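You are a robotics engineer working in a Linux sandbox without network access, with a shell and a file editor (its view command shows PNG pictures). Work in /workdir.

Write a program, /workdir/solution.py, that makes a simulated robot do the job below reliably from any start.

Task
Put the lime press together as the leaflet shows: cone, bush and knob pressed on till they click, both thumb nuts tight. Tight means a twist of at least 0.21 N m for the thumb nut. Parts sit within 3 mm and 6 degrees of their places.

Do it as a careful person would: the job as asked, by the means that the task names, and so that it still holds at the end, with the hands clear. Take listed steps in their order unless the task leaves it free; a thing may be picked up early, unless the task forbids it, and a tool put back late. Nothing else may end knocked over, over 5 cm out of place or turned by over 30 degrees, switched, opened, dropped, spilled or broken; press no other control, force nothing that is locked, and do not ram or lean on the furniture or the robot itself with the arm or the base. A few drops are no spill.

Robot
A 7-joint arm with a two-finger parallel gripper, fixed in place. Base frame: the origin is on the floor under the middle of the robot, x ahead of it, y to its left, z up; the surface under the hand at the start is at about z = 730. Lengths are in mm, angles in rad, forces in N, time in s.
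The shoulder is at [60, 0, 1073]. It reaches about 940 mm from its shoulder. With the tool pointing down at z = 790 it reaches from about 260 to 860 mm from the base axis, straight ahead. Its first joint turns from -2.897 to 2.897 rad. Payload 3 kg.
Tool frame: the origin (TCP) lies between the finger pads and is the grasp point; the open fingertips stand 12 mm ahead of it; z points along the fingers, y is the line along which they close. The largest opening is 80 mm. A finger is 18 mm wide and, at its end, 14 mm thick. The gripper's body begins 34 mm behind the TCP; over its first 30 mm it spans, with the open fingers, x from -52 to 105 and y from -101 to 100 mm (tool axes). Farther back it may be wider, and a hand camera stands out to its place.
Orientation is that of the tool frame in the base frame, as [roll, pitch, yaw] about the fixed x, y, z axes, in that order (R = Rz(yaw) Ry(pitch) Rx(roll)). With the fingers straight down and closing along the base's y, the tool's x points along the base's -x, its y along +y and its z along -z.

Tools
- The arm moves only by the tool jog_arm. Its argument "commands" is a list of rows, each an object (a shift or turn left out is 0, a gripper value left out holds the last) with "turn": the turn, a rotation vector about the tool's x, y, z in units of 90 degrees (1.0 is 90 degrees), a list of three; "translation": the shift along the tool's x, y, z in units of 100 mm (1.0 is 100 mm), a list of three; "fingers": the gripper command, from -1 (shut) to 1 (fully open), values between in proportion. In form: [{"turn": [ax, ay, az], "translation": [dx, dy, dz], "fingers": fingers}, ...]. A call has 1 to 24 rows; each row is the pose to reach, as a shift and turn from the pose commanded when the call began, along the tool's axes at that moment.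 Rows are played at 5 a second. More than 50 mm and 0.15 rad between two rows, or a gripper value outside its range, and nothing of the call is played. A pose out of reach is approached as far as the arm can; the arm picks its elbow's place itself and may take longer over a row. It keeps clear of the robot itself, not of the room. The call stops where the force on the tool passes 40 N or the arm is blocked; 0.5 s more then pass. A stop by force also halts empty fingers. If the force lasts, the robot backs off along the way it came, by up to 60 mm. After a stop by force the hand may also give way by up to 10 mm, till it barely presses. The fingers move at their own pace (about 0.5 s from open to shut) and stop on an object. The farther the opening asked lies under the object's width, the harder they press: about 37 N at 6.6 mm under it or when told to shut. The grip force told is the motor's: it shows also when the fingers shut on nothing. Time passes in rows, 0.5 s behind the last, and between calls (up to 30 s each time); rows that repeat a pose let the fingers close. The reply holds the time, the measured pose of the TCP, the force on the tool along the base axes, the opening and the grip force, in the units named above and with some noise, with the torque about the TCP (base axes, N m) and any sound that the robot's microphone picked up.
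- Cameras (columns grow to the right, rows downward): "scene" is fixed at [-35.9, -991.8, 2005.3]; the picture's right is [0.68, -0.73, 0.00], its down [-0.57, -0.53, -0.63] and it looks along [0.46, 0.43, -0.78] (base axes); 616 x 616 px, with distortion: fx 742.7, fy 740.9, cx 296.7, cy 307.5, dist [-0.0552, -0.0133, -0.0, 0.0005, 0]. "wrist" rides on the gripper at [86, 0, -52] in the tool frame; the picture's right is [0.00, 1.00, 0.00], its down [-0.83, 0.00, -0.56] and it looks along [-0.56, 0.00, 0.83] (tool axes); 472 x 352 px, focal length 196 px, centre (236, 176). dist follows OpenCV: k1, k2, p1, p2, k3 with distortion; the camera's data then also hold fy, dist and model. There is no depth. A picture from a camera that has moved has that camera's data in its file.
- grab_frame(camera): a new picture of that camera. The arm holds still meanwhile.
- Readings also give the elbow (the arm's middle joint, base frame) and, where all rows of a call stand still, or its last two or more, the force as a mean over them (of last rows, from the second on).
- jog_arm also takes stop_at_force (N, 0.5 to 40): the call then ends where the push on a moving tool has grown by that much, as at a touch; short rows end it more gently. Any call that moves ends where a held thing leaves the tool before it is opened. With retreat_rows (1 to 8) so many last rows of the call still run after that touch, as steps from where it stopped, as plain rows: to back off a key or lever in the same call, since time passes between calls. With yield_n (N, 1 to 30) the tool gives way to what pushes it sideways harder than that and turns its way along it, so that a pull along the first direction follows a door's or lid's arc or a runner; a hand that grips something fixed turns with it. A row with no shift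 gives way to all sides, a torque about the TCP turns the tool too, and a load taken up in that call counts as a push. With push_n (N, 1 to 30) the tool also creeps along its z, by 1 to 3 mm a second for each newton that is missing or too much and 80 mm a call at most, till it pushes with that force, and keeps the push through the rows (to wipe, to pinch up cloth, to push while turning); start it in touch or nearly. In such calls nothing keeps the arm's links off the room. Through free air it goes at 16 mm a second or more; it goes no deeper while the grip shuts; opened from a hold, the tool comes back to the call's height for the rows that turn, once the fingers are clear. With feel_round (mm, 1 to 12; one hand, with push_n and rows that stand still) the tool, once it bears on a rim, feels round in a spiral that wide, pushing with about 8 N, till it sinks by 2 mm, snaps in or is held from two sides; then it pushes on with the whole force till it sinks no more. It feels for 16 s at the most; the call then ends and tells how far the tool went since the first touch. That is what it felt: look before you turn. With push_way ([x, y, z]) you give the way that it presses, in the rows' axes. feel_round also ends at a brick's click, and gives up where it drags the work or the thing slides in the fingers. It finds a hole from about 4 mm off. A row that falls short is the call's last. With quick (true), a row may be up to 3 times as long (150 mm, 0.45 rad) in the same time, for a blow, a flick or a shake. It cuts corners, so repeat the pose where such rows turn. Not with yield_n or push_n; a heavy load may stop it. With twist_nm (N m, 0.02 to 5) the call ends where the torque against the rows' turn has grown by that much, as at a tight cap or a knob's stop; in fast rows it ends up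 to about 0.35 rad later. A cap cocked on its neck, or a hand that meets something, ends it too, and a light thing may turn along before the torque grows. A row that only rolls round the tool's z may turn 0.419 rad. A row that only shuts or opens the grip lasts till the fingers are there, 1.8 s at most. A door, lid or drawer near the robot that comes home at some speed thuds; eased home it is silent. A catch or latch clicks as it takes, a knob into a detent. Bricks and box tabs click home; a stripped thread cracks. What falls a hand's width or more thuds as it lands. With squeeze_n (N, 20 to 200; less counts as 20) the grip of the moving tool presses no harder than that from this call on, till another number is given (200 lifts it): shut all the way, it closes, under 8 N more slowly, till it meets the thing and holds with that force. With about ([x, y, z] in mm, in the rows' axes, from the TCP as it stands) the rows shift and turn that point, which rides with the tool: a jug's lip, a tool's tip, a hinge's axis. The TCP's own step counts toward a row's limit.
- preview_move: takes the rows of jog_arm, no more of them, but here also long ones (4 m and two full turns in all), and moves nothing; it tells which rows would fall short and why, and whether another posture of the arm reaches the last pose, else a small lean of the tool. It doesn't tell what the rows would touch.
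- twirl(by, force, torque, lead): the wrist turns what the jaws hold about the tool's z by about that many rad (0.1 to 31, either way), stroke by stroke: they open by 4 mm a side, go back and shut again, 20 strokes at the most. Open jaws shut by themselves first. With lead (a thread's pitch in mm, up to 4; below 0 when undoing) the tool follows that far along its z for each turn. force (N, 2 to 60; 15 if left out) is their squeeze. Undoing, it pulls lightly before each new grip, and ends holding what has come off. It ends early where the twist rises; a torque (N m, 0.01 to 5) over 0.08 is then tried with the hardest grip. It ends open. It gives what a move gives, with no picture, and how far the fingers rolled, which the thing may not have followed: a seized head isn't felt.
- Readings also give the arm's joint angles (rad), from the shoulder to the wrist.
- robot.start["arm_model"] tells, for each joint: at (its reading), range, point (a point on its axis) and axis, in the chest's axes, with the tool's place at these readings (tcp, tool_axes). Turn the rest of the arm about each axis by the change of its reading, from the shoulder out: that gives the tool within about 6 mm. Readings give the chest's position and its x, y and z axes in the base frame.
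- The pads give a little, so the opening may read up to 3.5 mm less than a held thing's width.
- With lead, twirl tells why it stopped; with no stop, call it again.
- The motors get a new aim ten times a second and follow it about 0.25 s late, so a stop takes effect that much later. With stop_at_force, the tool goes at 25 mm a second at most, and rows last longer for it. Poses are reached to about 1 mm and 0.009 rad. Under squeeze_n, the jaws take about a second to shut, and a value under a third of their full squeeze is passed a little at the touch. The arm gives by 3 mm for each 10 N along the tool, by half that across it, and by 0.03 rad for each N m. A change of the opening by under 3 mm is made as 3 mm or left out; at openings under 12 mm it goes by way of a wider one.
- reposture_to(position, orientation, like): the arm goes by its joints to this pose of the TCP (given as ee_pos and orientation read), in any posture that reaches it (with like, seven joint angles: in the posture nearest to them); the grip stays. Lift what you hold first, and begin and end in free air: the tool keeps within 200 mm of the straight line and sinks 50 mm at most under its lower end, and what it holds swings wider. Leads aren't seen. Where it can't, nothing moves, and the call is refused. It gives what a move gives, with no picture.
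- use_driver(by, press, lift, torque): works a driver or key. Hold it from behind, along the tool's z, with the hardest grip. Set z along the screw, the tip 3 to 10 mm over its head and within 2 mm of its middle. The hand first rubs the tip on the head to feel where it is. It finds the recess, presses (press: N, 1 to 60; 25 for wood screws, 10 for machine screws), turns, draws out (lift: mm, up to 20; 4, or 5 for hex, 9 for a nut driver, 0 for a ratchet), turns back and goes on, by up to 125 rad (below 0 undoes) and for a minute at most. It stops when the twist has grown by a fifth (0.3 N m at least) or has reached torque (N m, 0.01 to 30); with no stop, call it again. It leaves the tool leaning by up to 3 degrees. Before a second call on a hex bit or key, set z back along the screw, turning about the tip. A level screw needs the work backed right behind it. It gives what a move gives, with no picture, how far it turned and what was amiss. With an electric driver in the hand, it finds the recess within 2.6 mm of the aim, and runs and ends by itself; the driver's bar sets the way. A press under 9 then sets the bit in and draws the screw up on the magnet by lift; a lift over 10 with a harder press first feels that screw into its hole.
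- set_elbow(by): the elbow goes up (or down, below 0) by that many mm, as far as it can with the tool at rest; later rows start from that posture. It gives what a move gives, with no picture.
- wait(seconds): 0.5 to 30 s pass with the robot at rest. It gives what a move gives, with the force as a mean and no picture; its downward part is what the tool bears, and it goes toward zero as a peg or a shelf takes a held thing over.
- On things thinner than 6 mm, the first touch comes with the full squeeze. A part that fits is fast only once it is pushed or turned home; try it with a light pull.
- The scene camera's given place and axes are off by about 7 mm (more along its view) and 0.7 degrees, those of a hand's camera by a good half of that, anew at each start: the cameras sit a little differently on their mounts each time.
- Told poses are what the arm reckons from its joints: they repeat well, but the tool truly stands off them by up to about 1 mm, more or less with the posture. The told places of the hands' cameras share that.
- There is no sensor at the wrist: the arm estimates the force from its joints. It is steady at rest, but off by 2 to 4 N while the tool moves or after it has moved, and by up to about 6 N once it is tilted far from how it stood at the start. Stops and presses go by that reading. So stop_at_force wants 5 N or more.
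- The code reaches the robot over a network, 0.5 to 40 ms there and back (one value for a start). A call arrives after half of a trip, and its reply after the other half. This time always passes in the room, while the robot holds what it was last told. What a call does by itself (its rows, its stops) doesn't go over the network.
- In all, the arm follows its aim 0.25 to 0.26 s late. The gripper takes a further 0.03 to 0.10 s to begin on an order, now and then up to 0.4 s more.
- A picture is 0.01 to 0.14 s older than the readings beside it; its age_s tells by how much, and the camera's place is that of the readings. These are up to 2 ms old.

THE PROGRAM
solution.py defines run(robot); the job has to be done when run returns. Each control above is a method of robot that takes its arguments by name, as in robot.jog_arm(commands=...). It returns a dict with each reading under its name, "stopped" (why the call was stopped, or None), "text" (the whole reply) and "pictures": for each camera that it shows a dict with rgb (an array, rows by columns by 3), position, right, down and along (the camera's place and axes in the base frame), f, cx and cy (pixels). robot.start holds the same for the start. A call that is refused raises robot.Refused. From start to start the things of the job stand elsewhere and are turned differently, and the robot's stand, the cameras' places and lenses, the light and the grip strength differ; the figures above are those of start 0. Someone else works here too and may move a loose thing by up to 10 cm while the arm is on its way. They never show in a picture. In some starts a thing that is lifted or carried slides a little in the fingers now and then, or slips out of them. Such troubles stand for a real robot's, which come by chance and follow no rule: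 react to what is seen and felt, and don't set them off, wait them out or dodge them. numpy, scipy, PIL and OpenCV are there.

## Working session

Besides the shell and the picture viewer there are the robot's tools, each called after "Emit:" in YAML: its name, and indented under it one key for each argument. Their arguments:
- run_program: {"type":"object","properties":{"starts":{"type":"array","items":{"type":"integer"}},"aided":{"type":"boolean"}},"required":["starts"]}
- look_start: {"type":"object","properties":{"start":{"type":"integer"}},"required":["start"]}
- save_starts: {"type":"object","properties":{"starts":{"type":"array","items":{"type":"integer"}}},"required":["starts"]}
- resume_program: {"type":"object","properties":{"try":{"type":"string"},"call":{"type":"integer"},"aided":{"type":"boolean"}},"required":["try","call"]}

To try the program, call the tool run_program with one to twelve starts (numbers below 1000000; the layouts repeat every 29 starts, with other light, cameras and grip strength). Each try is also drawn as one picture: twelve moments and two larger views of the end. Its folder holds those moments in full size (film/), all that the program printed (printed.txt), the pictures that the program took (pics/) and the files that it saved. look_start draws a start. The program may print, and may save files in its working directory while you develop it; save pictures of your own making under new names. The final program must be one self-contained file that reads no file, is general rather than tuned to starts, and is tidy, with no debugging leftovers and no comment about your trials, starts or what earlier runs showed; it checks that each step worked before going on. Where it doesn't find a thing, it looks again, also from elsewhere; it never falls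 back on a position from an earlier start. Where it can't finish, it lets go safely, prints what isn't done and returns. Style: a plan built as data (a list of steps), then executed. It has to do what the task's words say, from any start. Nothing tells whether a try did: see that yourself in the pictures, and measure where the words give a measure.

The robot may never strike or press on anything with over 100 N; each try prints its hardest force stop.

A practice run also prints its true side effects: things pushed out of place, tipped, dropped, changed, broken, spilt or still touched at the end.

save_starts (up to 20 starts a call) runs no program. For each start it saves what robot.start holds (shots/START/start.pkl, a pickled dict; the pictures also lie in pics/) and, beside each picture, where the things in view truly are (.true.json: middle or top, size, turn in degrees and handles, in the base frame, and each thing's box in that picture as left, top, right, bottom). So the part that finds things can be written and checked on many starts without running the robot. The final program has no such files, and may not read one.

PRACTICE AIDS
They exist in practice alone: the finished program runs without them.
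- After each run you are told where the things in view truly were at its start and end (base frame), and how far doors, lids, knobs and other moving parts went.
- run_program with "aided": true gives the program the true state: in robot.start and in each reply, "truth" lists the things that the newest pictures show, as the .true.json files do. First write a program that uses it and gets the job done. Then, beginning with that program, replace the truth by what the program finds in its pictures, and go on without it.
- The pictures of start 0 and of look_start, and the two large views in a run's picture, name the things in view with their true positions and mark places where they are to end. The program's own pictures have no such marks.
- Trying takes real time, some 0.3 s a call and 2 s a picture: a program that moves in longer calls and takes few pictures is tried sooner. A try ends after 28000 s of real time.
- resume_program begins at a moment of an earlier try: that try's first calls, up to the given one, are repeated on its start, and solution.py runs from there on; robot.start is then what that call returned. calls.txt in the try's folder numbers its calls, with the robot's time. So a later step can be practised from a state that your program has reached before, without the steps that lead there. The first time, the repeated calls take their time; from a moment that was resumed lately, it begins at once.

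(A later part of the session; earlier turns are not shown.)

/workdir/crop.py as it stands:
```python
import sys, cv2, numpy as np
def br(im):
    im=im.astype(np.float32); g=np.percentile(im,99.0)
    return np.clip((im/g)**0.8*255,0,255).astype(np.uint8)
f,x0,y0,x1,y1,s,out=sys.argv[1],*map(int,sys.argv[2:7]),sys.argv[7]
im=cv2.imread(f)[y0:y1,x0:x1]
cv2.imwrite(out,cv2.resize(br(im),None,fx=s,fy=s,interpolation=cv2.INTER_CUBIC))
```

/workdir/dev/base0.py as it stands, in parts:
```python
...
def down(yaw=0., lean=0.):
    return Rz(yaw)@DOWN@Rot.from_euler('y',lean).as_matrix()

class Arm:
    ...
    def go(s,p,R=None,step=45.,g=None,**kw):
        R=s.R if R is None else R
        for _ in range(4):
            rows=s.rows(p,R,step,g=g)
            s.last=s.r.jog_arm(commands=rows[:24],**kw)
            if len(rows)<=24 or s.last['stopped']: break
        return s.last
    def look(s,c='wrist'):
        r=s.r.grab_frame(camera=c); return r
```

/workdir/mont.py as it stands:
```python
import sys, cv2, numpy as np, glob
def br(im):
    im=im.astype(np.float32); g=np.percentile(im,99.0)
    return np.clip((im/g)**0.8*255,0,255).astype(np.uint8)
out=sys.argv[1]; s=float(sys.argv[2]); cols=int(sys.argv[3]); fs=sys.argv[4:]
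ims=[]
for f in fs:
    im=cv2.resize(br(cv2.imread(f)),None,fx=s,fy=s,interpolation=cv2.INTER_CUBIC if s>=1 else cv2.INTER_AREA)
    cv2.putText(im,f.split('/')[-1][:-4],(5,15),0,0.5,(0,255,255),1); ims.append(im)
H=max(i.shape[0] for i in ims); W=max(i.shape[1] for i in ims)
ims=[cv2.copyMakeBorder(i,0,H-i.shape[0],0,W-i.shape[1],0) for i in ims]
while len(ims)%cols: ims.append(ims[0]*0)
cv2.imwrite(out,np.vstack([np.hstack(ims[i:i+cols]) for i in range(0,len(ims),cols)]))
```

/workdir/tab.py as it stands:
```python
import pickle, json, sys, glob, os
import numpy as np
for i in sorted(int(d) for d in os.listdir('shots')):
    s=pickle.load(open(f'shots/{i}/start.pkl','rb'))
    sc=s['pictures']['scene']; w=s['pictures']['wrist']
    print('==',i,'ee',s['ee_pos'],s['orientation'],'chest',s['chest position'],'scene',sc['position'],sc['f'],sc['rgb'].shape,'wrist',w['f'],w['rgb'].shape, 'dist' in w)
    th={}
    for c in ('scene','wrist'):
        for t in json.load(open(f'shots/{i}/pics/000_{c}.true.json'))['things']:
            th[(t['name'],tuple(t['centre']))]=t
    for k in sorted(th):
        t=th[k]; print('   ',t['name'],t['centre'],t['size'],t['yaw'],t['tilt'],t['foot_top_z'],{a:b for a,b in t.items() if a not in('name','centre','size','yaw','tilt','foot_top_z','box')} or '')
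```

View /workdir/v/a.png

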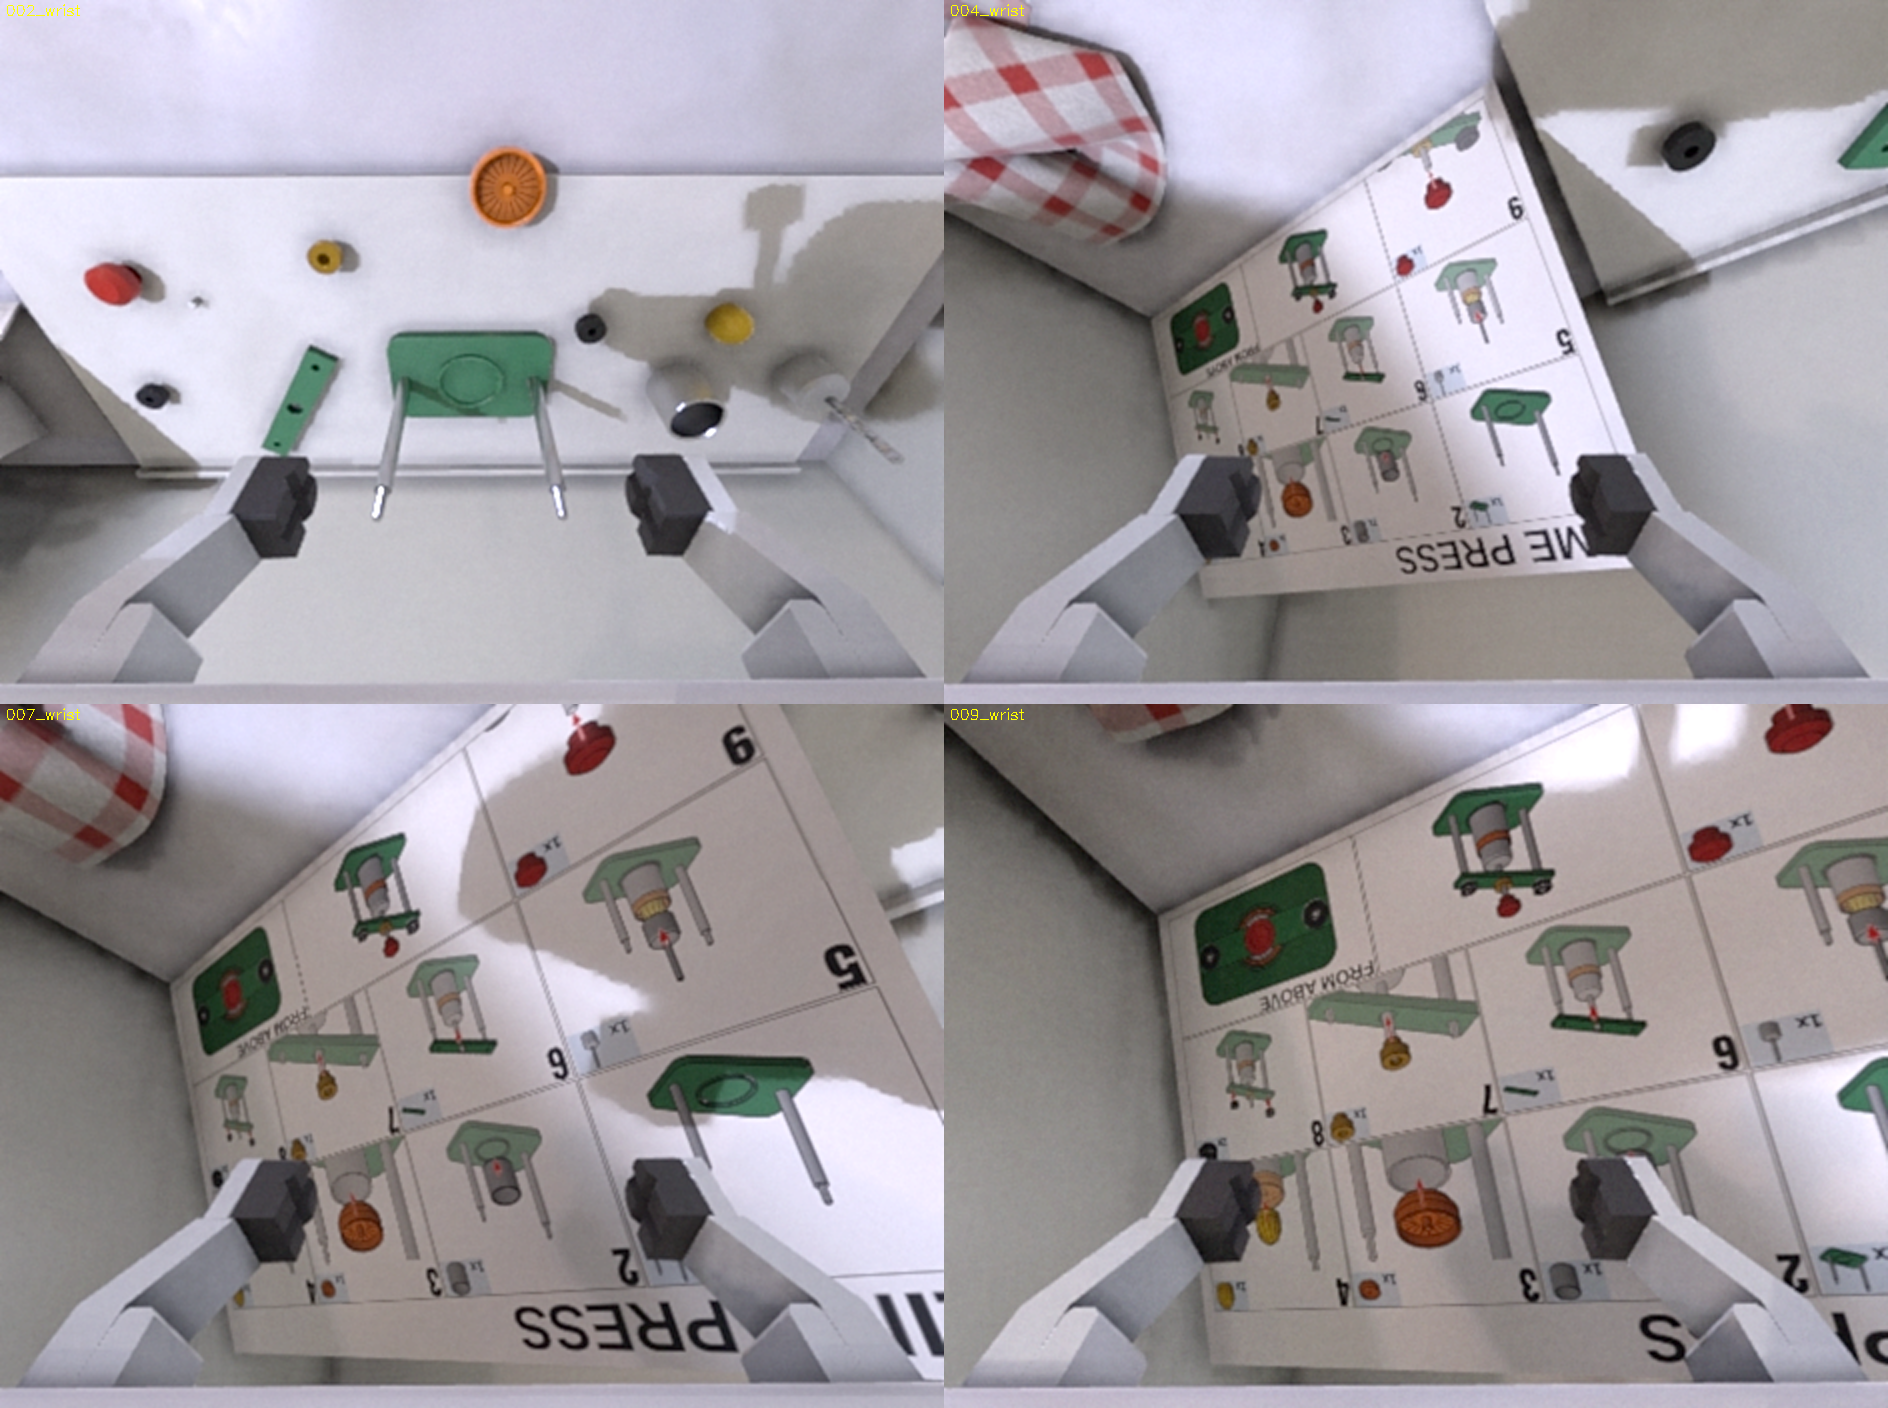

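View /workdir/v/b.png

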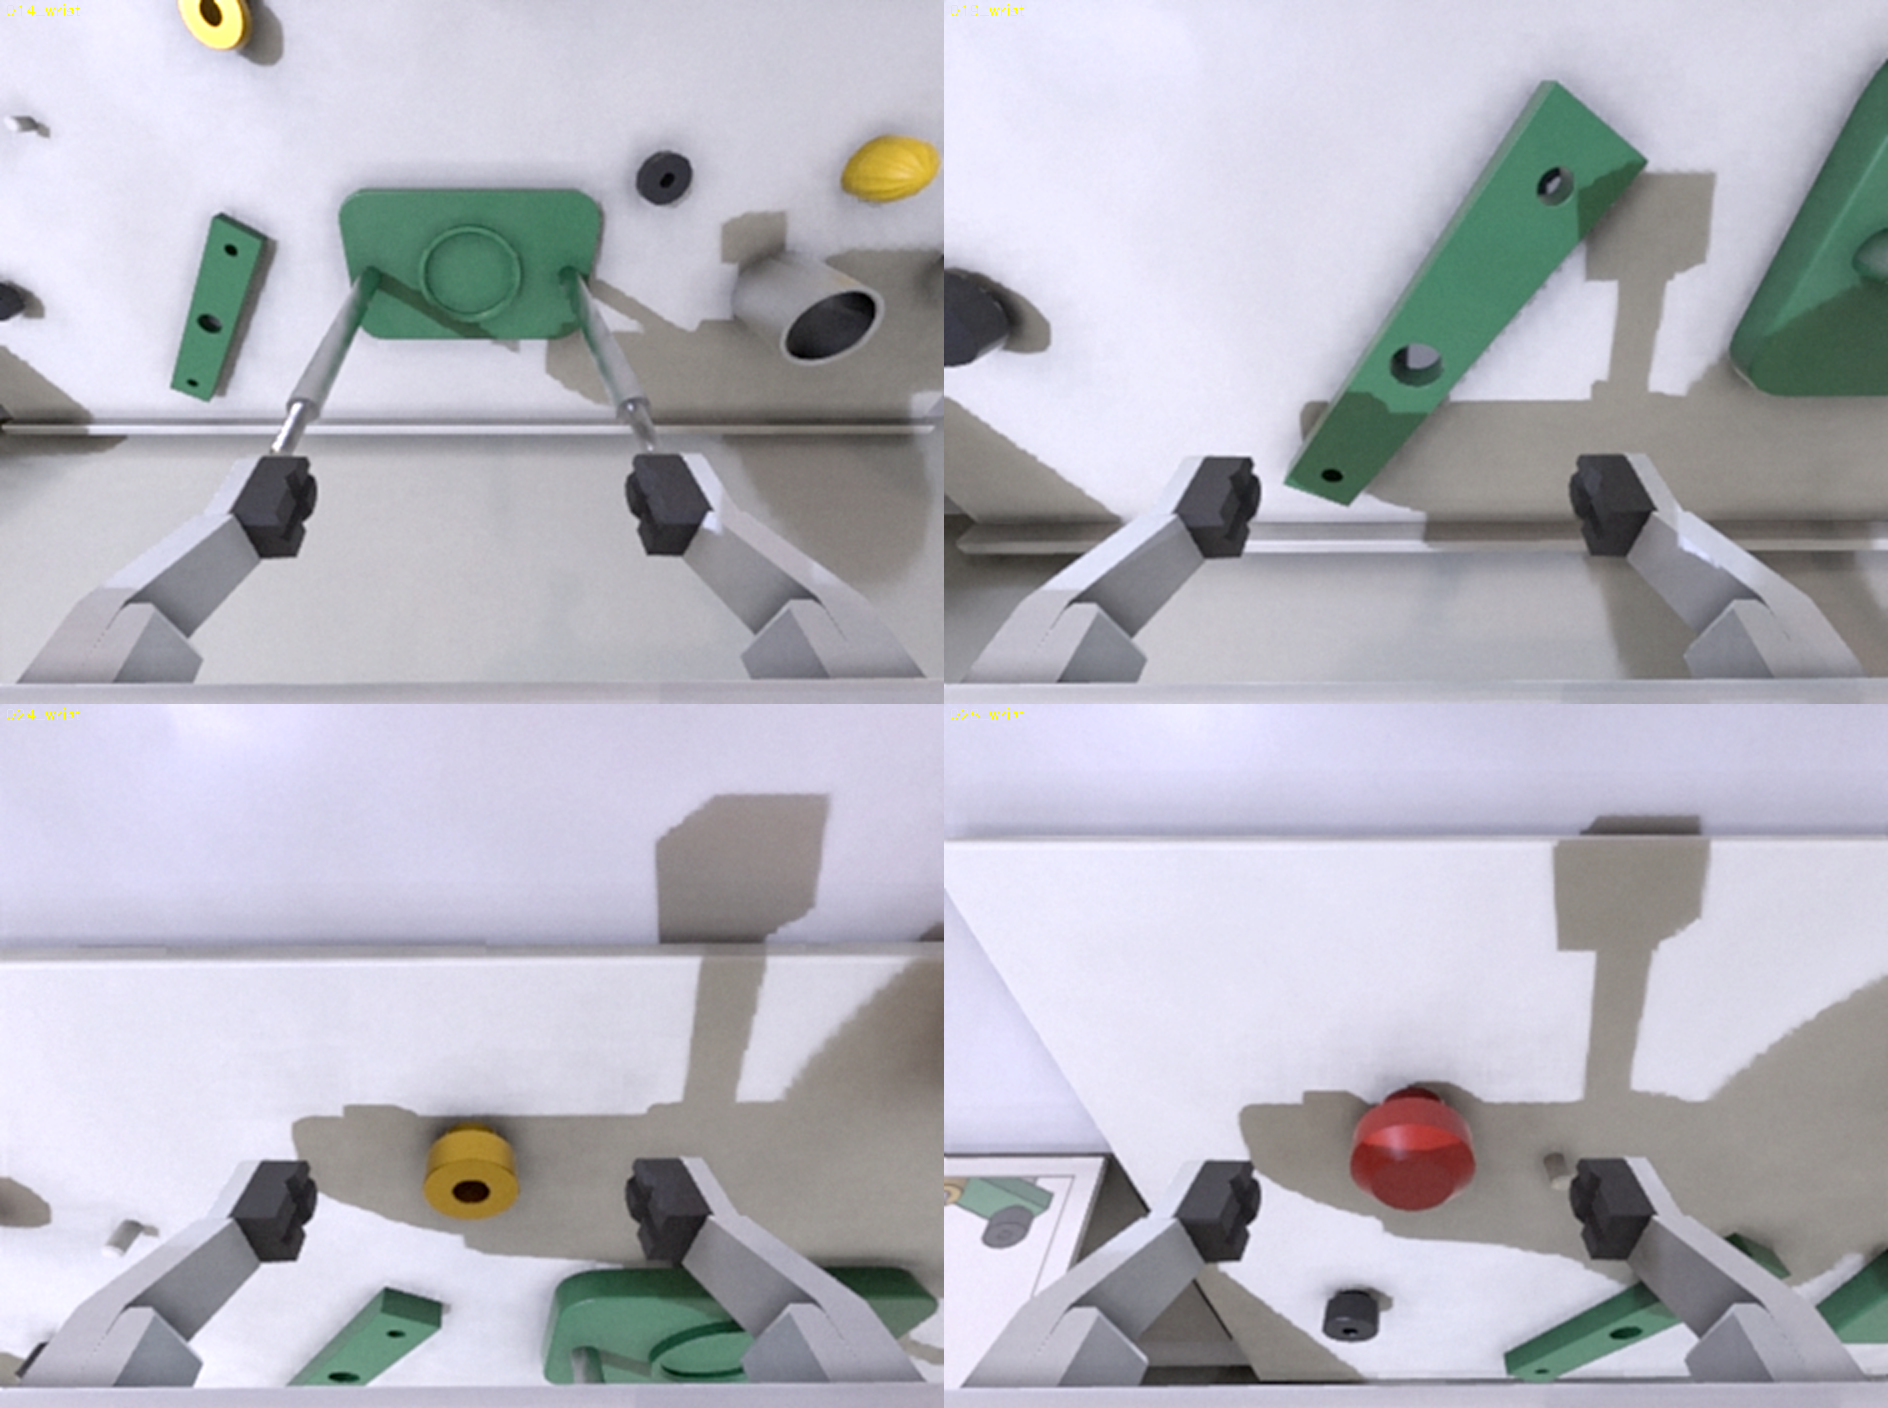

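View /workdir/v/c.png

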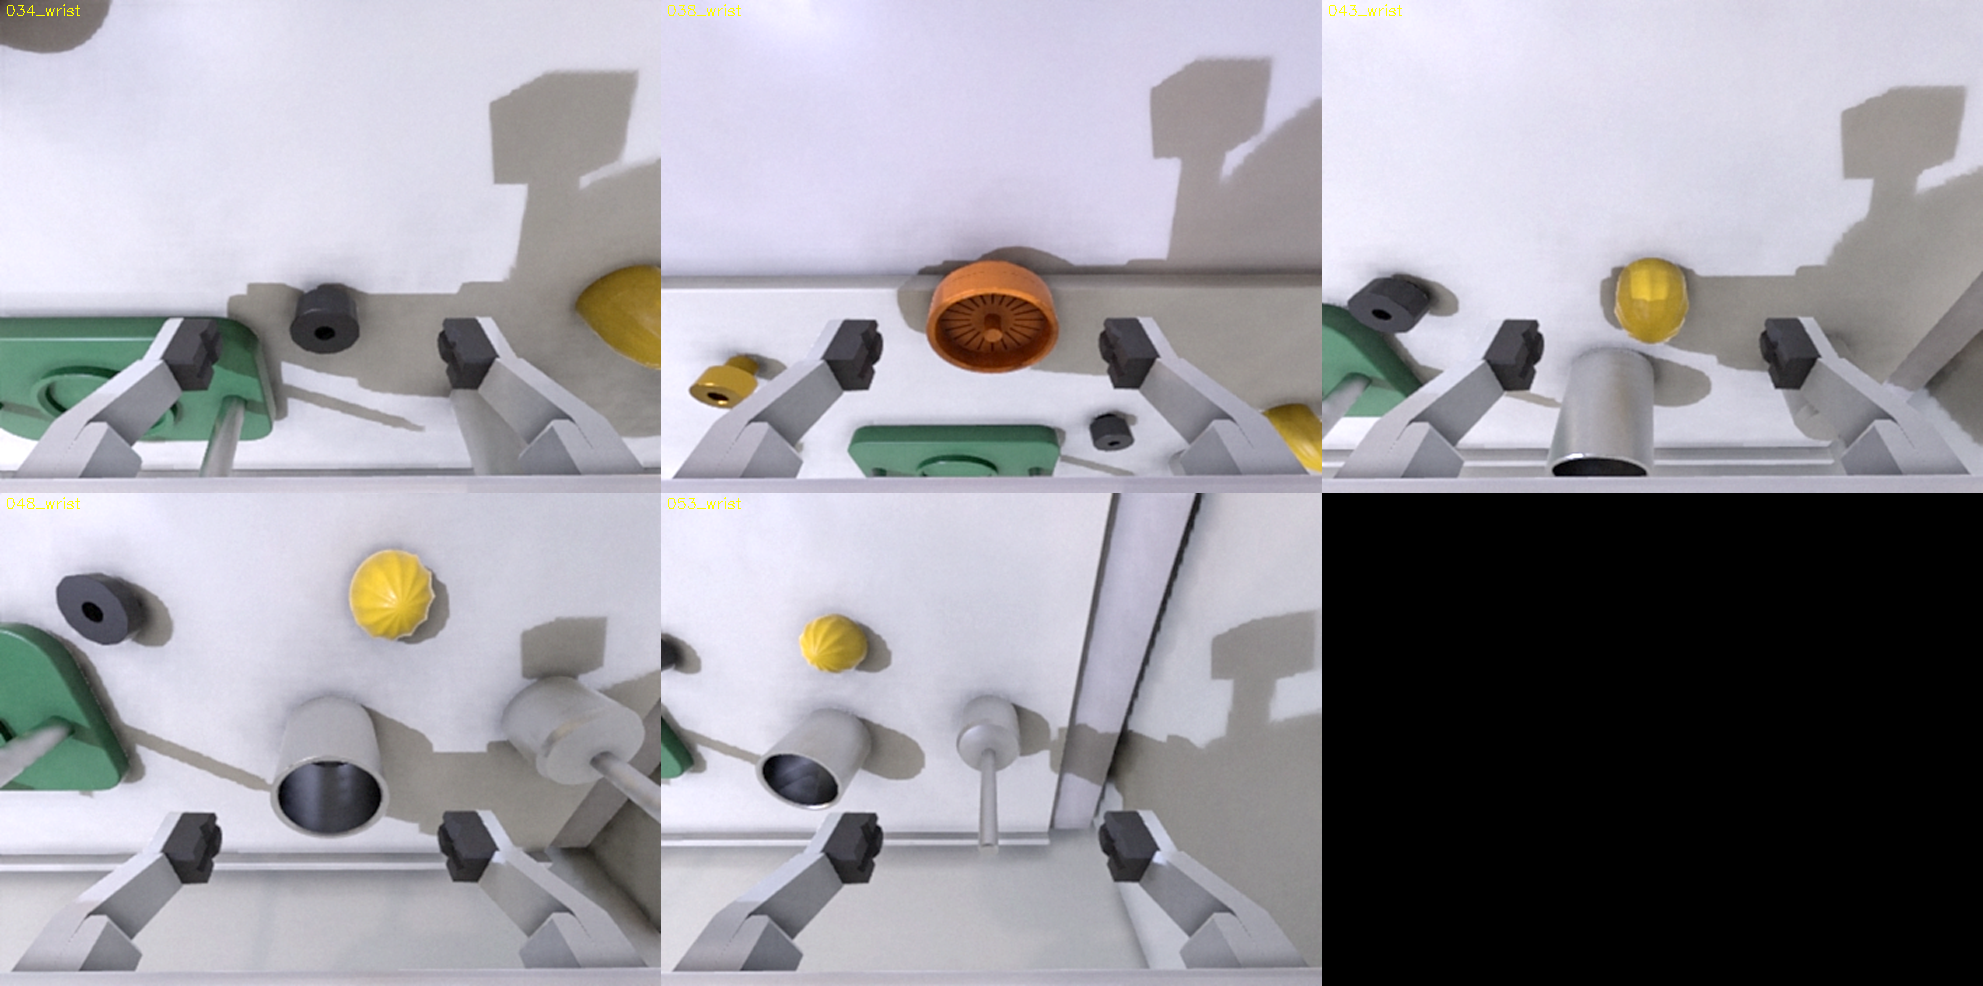

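```bash
cd /workdir; cat > dev/e2.py <<'E'
def run(robot):
    a=Arm(robot)
    sc=robot.start['pictures']['scene']; print(sc['position'],sc['along'],sc['right'])
    print(robot.start['arm_model'])
    p=np.array([400,-330,1020.])
    a.go([420,-100,1020],down())
    for yaw in (0,0.785,1.57,0,-0.785,-1.57,-2.356,-3.14):
        if yaw==0: 
            a.go(p,down(0.0))
        r=a.go(p,down(yaw)); print(yaw,r['ee_pos'],r['orientation'],r['joint angles'],r["joints allow a turn about the tool's z of"],r['stopped'])
        a.look('scene')
    a.go(p,down(-1.57)); a.go(p,down(0))
    for g in (0.5,0,-0.5,-1):
        r=robot.jog_arm(commands=[dict(fingers=g)]); print(g,r['finger_gap'],r['grasp_force'],r['clock'])
        a.look()
    r=robot.preview_move(commands=[dict(translation=[-5,0,2])]); print(r)
    r=robot.preview_move(commands=[dict(translation=[-1,0,1])]); print(r)
E
cat dev/base0.py dev/e2.py > solution.py; python3 -c "
import pickle
for i in (10,12,27,5,1,11):
    s=pickle.load(open(f'shots/{i}/start.pkl','rb'))['pictures']['scene']; print(i,s['position'],s['along'],s['f'],s['dist'],s['model'])"
```

```text
10 [  55.4 -646.7 1296.9] [ 0.6644  0.4046 -0.6284] 361.1 [-0.0552 -0.0133 -0.      0.0005  0.    ] radial
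12 [ 399.5 -644.1 1296.4] [-0.055   0.7225 -0.6892] 362.0 [-0.0552 -0.0133 -0.      0.0005  0.    ] radial
27 [  52.3 -647.7 1454.5] [ 0.2803  0.2821 -0.9175] 362.2 [-0.0552 -0.0133 -0.      0.0005  0.    ] radial
5 [ 399.8 -642.1 1460.1] [-0.0158  0.9695 -0.2447] 362.2 [-0.0552 -0.0133 -0.      0.0005  0.    ] radial
1 [  56.  -494.6 1461.3] [ 0.7391  0.6677 -0.0895] 362.8 [-0.0552 -0.0133 -0.      0.0005  0.    ] radial
11 [ 222.9 -495.  1456.3] [ 0.3621  0.6105 -0.7044] 372.5 [-0.0552 -0.0133 -0.      0.0005  0.    ] radial
```

Emit:
run_program:
  starts: [12]

```text
start 12: the program ran to its end; ended at 29 s after 31 calls; force stops 0; side effects: none; picture: runs/005_start12/film.png
truly, at the start (base frame, mm): steel juice cup middle [683.0, 98.0, 772.0], turned 93.0 degrees; pip sieve middle [504.0, 101.0, 754.0], turned 97.0 degrees; plunger middle [714.0, 285.0, 804.0], turned -2.0 degrees; cross bar middle [685.0, -446.0, 748.0], turned 154.0 degrees; ribbed cone middle [576.0, 227.0, 760.0], turned -54.0 degrees; guide bush middle [531.0, -171.0, 752.0], turned -171.0 degrees; thumb nut middle [538.0, -234.0, 750.0], turned 6.0 degrees; thumb nut middle [803.0, -233.0, 750.0], turned 179.0 degrees; push knob middle [504.0, -408.0, 757.0], turned -104.0 degrees; press stand middle [682.0, -100.0, 829.0], turned -90.0 degrees; white board middle [662.0, -100.0, 742.0], turned -90.0 degrees
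truly, at the end (base frame, mm): steel juice cup middle [683.0, 98.0, 772.0], turned 93.0 degrees; pip sieve middle [504.0, 101.0, 754.0], turned 97.0 degrees; plunger middle [714.0, 285.0, 804.0], turned -2.0 degrees; cross bar middle [685.0, -446.0, 748.0], turned 154.0 degrees; ribbed cone middle [576.0, 227.0, 760.0], turned -54.0 degrees; guide bush middle [531.0, -171.0, 752.0], turned -171.0 degrees; thumb nut middle [538.0, -234.0, 750.0], turned 6.0 degrees; thumb nut middle [803.0, -233.0, 750.0], turned 179.0 degrees; push knob middle [504.0, -408.0, 757.0], turned -104.0 degrees; press stand middle [682.0, -100.0, 829.0], turned -90.0 degrees
[ 399.5 -644.1 1296.4] [-0.055   0.7225 -0.6892] [0.9971 0.076  0.    ]
{'at': [0.29304, -0.25883, 0.01169, 2.5611, 0.00419, 0.8402, 0.30247], 'range': [[-2.86234, 2.86234], [-1.72788, 1.72788], [-2.86234, 2.86234], [0.10472, 3.03687], [-2.86234, 2.86234], [-0.57596, 3.12414], [-3.64774, 2.07694]], 'point': [[60.0, 0.0, 0.0], [60.0, 0.0, 0.0], [-17.5, -23.4, 305.5], [58.6, 0.6, 326.6], [384.0, 102.2, 131.5], [384.0, 102.2, 131.5], [468.0, 128.3, 24.5]], 'axis': [[0.0, 0.0, 1.0], [-0.2889, 0.9573, 0.0], [-0.2451, -0.074, 0.9667], [-0.2997, 0.954, -0.003], [0.7106, 0.2212, -0.6679], [-0.2971, 0.9549, 0.0001], [-0.0008, -0.0002, -1.0]], 'slides': [False, False, False, False, False, False, False], 'tcp': [467.9, 128.3, -75.5], 'tool_axes': [[-1.0, 0.0008, 0.0008], [0.0008, 1.0, -0.0002], [-0.0008, -0.0002, -1.0]]}
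0 [400.6, -329.3, 1021.0] [-3.138, 0.0, 3.141] [-0.106, -0.201, -0.649, 2.388, -0.155, 0.918, -0.651] [2.793, -3.665] None
0.785 [399.9, -329.4, 1019.6] [-3.14, 0.0, -2.351] [-0.024, -0.213, -0.731, 2.389, -0.178, 0.918, -1.426] [3.491, -2.793] None
1.57 [399.7, -330.1, 1019.4] [-3.14, 0.0, -1.576] [0.119, -0.243, -0.869, 2.386, -0.232, 0.925, -2.161] [4.363, -2.094] None
0 [400.1, -330.3, 1020.4] [-3.14, 0.002, -3.138] [-0.096, -0.199, -0.661, 2.388, -0.155, 0.916, -0.656] [2.793, -3.491] None
-0.785 [399.5, -329.7, 1019.7] [-3.138, -0.005, 2.351] [-0.185, -0.185, -0.572, 2.386, -0.129, 0.922, 0.119] [1.92, -4.363] None
-1.57 [400.4, -330.0, 1020.0] [3.137, 0.002, 1.567] [-0.267, -0.18, -0.496, 2.391, -0.105, 0.906, 0.883] [1.222, -5.061] None
-2.356 [400.1, -329.8, 1020.0] [-3.138, 0.005, 0.792] [-0.342, -0.169, -0.419, 2.386, -0.093, 0.916, 1.649] [0.349, -5.934] None
-3.14 [399.7, -330.2, 1020.4] [-3.138, -0.007, 0.004] [-1.929, -0.363, 1.115, 2.375, 0.405, 0.97, 2.061] [0.349, -5.934] None
0.5 60.1 0.1 26.1
0 40.0 0.0 27.0
-0.5 20.2 0.1 28.0
-1 0.0 31.9 28.9
{'stopped': None, 'text': 'would fall short: row 1 (row 1: the arm is stretched; short by 111.0 mm and 0.0 rad; no clear posture reaches the last pose from here)', 'would fall short': 'row 1 (row 1: the arm is stretched; short by 111.0 mm and 0.0 rad; no clear posture reaches the last pose from here)', 'pictures': {}}
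{'stopped': None, 'text': 'every row is in reach', 'every row is in reach': '', 'pictures': {}}
```

```bash
cd /workdir; P=runs/005_start12/pics; ls $P/*.png; python3 - <<'E'
import cv2,glob,numpy as np
fs=sorted(glob.glob('runs/005_start12/pics/*scene.png'))[1:]
def br(im):
    im=im.astype(np.float32); g=np.percentile(im,99.0)
    return np.clip((im/g)**0.8*255,0,255).astype(np.uint8)
ims=[cv2.resize(br(cv2.imread(f)[60:340,170:470]),None,fx=1.6,fy=1.6,interpolation=cv2.INTER_CUBIC) for f in fs]
cv2.imwrite('v/a.png',np.vstack([np.hstack(ims[:4]),np.hstack(ims[4:8])]))
E
python3 mont.py v/b.png 2 2 $(ls $P/*wrist.png | tail -4)
```

```text
runs/005_start12/pics/000_scene.png
runs/005_start12/pics/000_wrist.png
runs/005_start12/pics/004_scene.png
runs/005_start12/pics/006_scene.png
runs/005_start12/pics/008_scene.png
runs/005_start12/pics/011_scene.png
runs/005_start12/pics/013_scene.png
runs/005_start12/pics/015_scene.png
runs/005_start12/pics/017_scene.png
runs/005_start12/pics/019_scene.png
runs/005_start12/pics/024_wrist.png
runs/005_start12/pics/026_wrist.png
runs/005_start12/pics/028_wrist.png
runs/005_start12/pics/030_wrist.png
```

View /workdir/v/a.png

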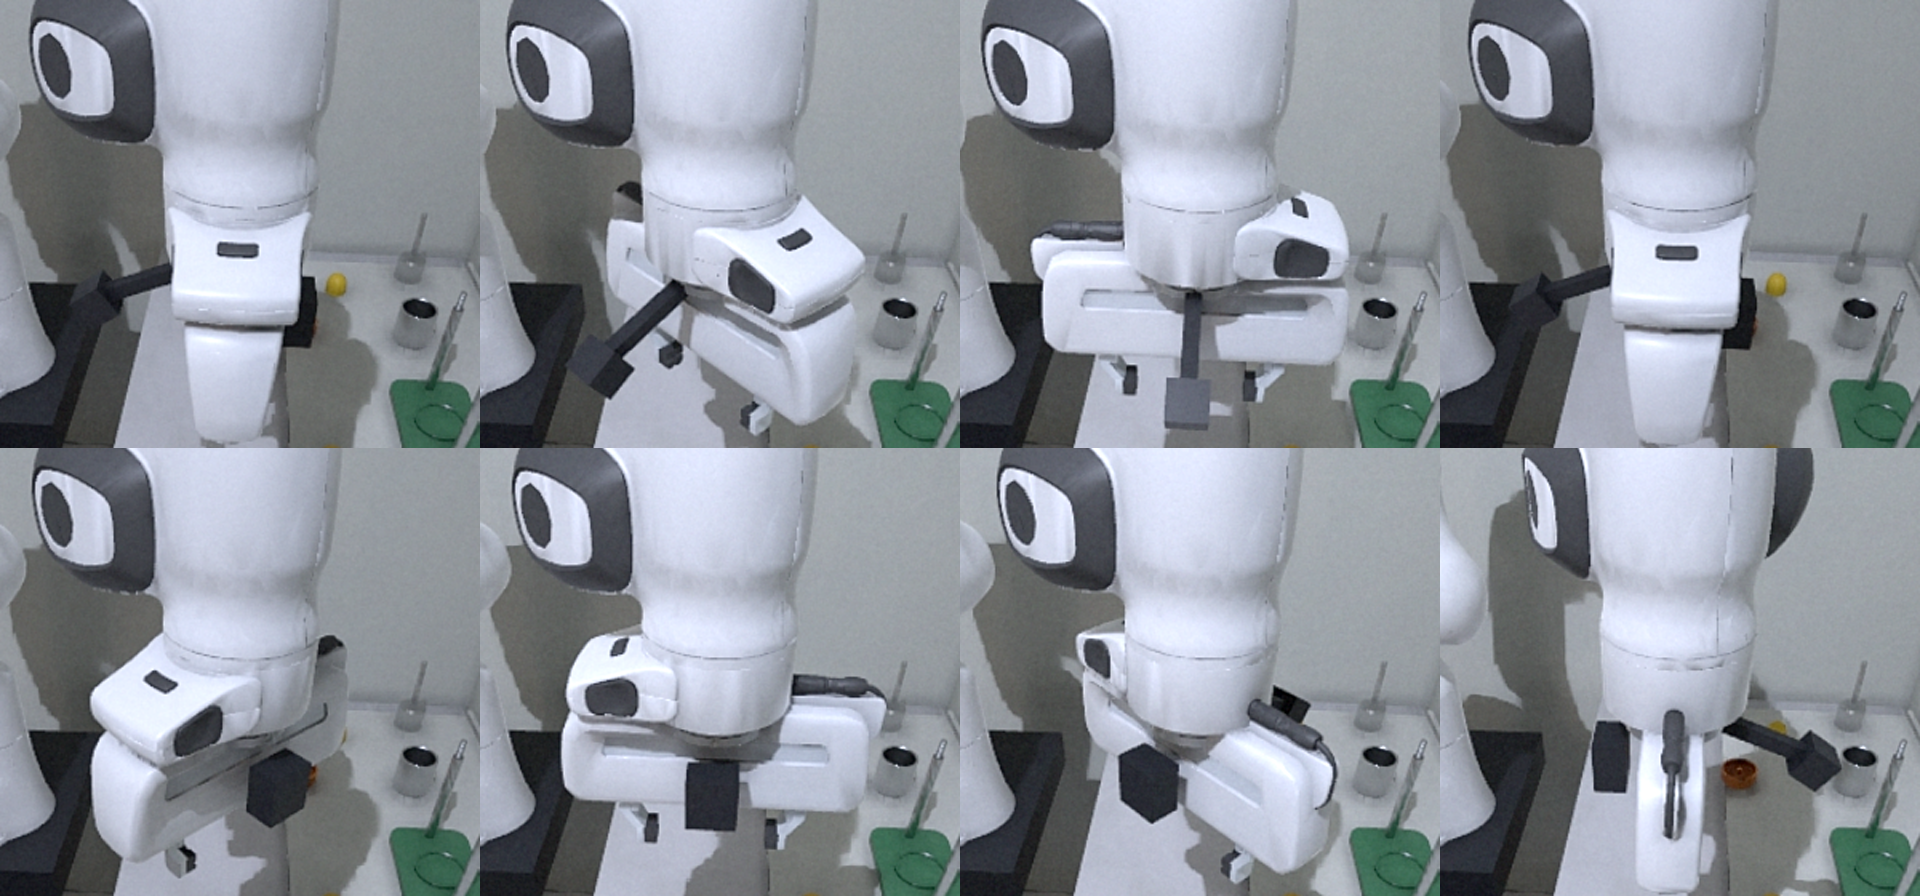

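```bash
cd /workdir
cat > dev/cam0.py <<'E'
import numpy as np, cv2, json, pickle
def loadpic(f):
    d=json.load(open(f[:-4]+'.json')); d={k:(np.array(v) if isinstance(v,list) else v) for k,v in d.items()}
    d['rgb']=cv2.imread(f)[:,:,::-1].copy(); return d
def axes(c): return np.array([c['right'],c['down'],c['along']])
def proj(c,P):
    q=(np.atleast_2d(P)-c['position'])@axes(c).T
    x,y=q[:,0]/q[:,2],q[:,1]/q[:,2]
    if 'dist' in c:
        k1,k2,p1,p2,k3=c['dist']; r2=x*x+y*y; s=1+k1*r2+k2*r2*r2+k3*r2**3
        x,y=x*s+2*p1*x*y+p2*(r2+2*x*x),y*s+p1*(r2+2*y*y)+2*p2*x*y
    return np.c_[c['f']*x+c['cx'],c.get('fy',c['f'])*y+c['cy']]
def ray(c,uv):
    K=np.array([[c['f'],0,c['cx']],[0,c.get('fy',c['f']),c['cy']],[0,0,1]])
    n=cv2.undistortPoints(np.array(uv,float).reshape(-1,1,2),K,np.array(c.get('dist',np.zeros(5)),float)).reshape(-1,2)
    d=np.c_[n,np.ones(len(n))]@axes(c); return d/np.linalg.norm(d,axis=1)[:,None]
def onz(c,uv,z):
    d=ray(c,uv); return c['position']+d*((z-c['position'][2])/d[:,2])[:,None]
def tri(rays):
    A=np.zeros((3,3));b=np.zeros(3)
    for o,d in rays:
        M=np.eye(3)-np.outer(d,d);A+=M;b+=M@o
    x=np.linalg.solve(A,b); return x,[round(float(np.linalg.norm(np.cross(x-o,d))),1) for o,d in rays]
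def br(im):
    im=im.astype(np.float32); g=np.percentile(im,99.0)
    return np.clip((im/g)**0.8*255,0,255).astype(np.uint8)
E
cat > /tmp/m.py <<'E'
exec(open('/workdir/dev/cam0.py').read())
P='runs/004_start13/pics/'
c4,c7,c9,c2=[loadpic(P+f'{i:03d}_wrist.png') for i in (4,7,9,2)]
S=np.array([682,0,0])
def r(c,u,v): return (c['position'],ray(c,[u/2,v/2])[0])
print('leaflet bottom right',*tri([r(c4,1151-944,318),r(c7,170,985-704),r(c9,1158-944,913-704)]))
print('leaflet top right',*tri([r(c4,1204-944,598),r(c7,237,1352-704),r(c9,1211-944,1364-704)]))
print('bottom left',onz(c4,[(1491-944)/2,85/2],730))
s13=pickle.load(open('shots/13/start.pkl','rb'))['pictures']['scene']
s24=pickle.load(open('shots/24/start.pkl','rb'))['pictures']['scene']
s25=pickle.load(open('shots/25/start.pkl','rb'))['pictures']['scene']
s28=pickle.load(open('shots/28/start.pkl','rb'))['pictures']['scene']
s1=pickle.load(open('shots/1/start.pkl','rb'))['pictures']['scene']
s0=pickle.load(open('shots/0/start.pkl','rb'))['pictures']['scene']
def rb(c,uv,S,yaw):
    R=np.array([[np.cos(yaw),np.sin(yaw),0],[-np.sin(yaw),np.cos(yaw),0],[0,0,1]])
    return (R@(c['position']-np.array([*S,0])),R@ray(c,uv)[0])
print('top left',*tri([rb(s24,[411,256],(682,-50),0),rb(s25,[1007-616,252],(732,-50),0),rb(s28,[1030-616,879-616],(732,50),0),rb(s1,[947-616,417],(588,447),np.pi/4)]))
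print('bottom left',*tri([rb(s24,[354,374],(682,-50),0),rb(s25,[965-616,374],(732,-50),0),rb(s28,[971-616,1000-616],(732,50),0),rb(s1,[951-616,520],(588,447),np.pi/4)]))
c=loadpic(P+'053_wrist.png')
for n,uv,z in (('left wall foot',[(1195-661)/1.4,(505-493)/1.4],730),('left wall foot',[(1115-661)/1.4,(775-493)/1.4],730),('board left',[(1110-661)/1.4,(500-493)/1.4],742),('board corner',[(1052-661)/1.4,(828-493)/1.4],742),('table corner',[(1092-661)/1.4,(828-493)/1.4],730),('lip top',[(900-661)/1.4,(843-493)/1.4],754),('left skirting',[(1165-661)/1.4,(500-493)/1.4],730)):
    print(n,onz(c,uv,z)-S)
print('peg',onz(c2,[199/2,300/2],750)-S)
E
python3 /tmp/m.py; python3 crop.py runs/004_start13/pics/053_wrist.png 200 0 472 352 3 v/a.png;  python3 crop.py shots/27/pics/000_scene.png 260 100 560 616 2 v/b.png
```

```text
leaflet bottom right [ 589.52158107 -862.17497604  727.81175722] [0.8, 1.2, 0.4]
leaflet top right [ 742.49495297 -859.40842236  989.87152929] [1.1, 0.8, 1.0]
bottom left [[ 593.04884794 -441.54501431  730.        ]]
top left [  27.81897626 -456.5679852  1014.71002412] [2.2, 7.3, 20.7, 11.5]
bottom left [-107.67533284 -454.54899014  758.67705219] [3.9, 6.0, 23.7, 15.3]
left wall foot [[-151.64199166  483.28667572  730.        ]]
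left wall foot [[ 62.55500469 489.89762033 730.        ]]
board left [[-152.20372355  427.70256192  742.        ]]
board corner [[131.99105044 431.19250993 742.        ]]
table corner [[147.1385733  483.68673616 730.        ]]
lip top [[143.09171508 259.31660889 754.        ]]
left skirting [[-153.84746305  464.44095832  730.        ]]
peg [[-103.57937173 -254.77889079  750.        ]]
```

View /workdir/v/b.png

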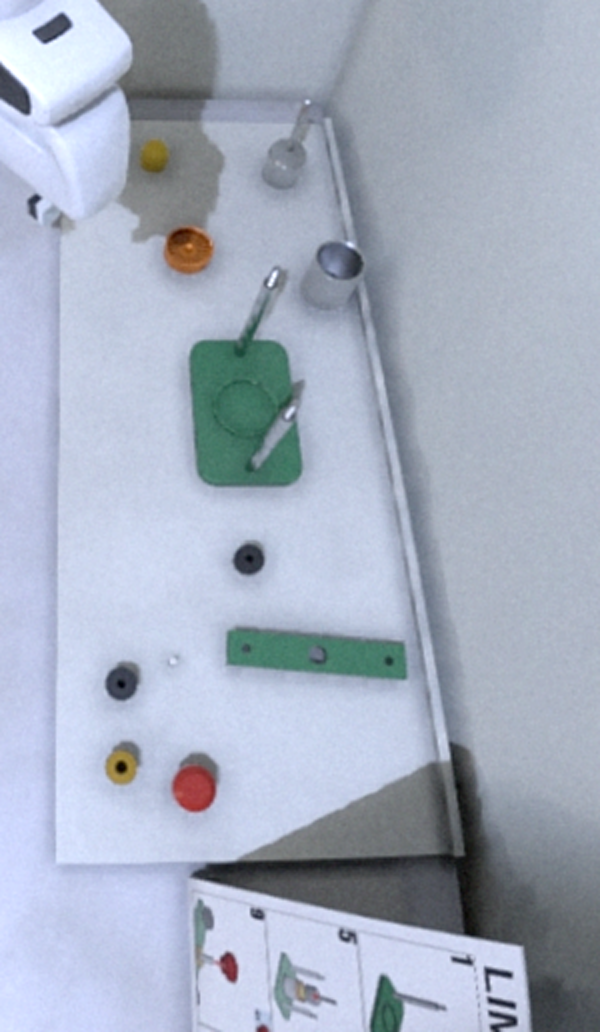

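```bash
cd /workdir; cat > /tmp/m.py <<'E'
exec(open('/workdir/dev/cam0.py').read())
from scipy.spatial.transform import Rotation as Rot
ims=[]
for i in range(12):
    s=pickle.load(open(f'shots/{i}/start.pkl','rb')); c=s['pictures']['wrist']
    R=Rot.from_euler('xyz',s['orientation']).as_matrix()
    print(i,np.round(R.T@(c['position']-s['ee_pos']),2),np.round(R.T@c['along'],4),np.round(R.T@c['right'],4),c['f'],c['cx'],c['cy'],c['rgb'].mean().round())
    im=cv2.resize(br(c['rgb'])[200:352,:,::-1],None,fx=1.3,fy=1.3); ims.append(im)
cv2.imwrite('v/a.png',np.vstack([np.hstack(ims[i:i+3]) for i in range(0,12,3)]))
E
python3 /tmp/m.py; python3 crop.py runs/005_start12/pics/028_wrist.png 156 200 316 320 7 v/b.png
```

```text
0 [ 86.5    0.77 -51.4 ] [-5.629e-01  5.000e-04  8.265e-01] [1.e-03 1.e+00 1.e-04] 196.3 236.0 176.0 62.0
1 [ 86.    -0.14 -51.4 ] [-5.626e-01  6.000e-04  8.267e-01] [ 8.e-04  1.e+00 -3.e-04] 196.3 236.0 176.0 81.0
2 [ 86.4   -0.63 -51.5 ] [-5.625e-01  4.000e-04  8.268e-01] [ 5.e-04  1.e+00 -2.e-04] 196.3 236.0 176.0 79.0
3 [ 83.9   -0.49 -48.  ] [-0.5628  0.0014  0.8265] [-1.0e-04  1.0e+00 -1.8e-03] 196.3 236.0 176.0 65.0
4 [ 8.70e+01  7.00e-02 -5.18e+01] [-0.5619 -0.0017  0.8273] [-0.001   1.      0.0014] 196.3 236.0 176.0 64.0
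5 [ 86.8   -0.52 -51.7 ] [-0.5624  0.      0.8269] [6.e-04 1.e+00 5.e-04] 196.3 236.0 176.0 61.0
6 [ 86.7    0.14 -51.8 ] [-5.631e-01  7.000e-04  8.264e-01] [ 7.e-04  1.e+00 -3.e-04] 196.3 236.0 176.0 69.0
7 [ 86.7   0.7 -51.6] [-5.631e-01  4.000e-04  8.264e-01] [1.3e-03 1.0e+00 4.0e-04] 196.3 236.0 176.0 86.0
8 [ 86.4   -0.43 -51.7 ] [-0.5629  0.0017  0.8264] [ 2.6e-03  1.0e+00 -2.0e-04] 196.3 236.0 176.0 81.0
9 [ 86.4   -0.12 -51.53] [-0.563   0.0009  0.8265] [-3.0e-04  1.0e+00 -1.2e-03] 196.3 236.0 176.0 77.0
10 [ 8.69e+01 -2.00e-02 -5.13e+01] [-0.5618 -0.0015  0.8272] [-7.0e-04  1.0e+00  1.5e-03] 196.3 236.0 176.0 83.0
11 [ 86.3    0.48 -51.7 ] [-0.5623  0.0009  0.827 ] [ 5.e-04  1.e+00 -7.e-04] 196.3 236.0 176.0 70.0
```

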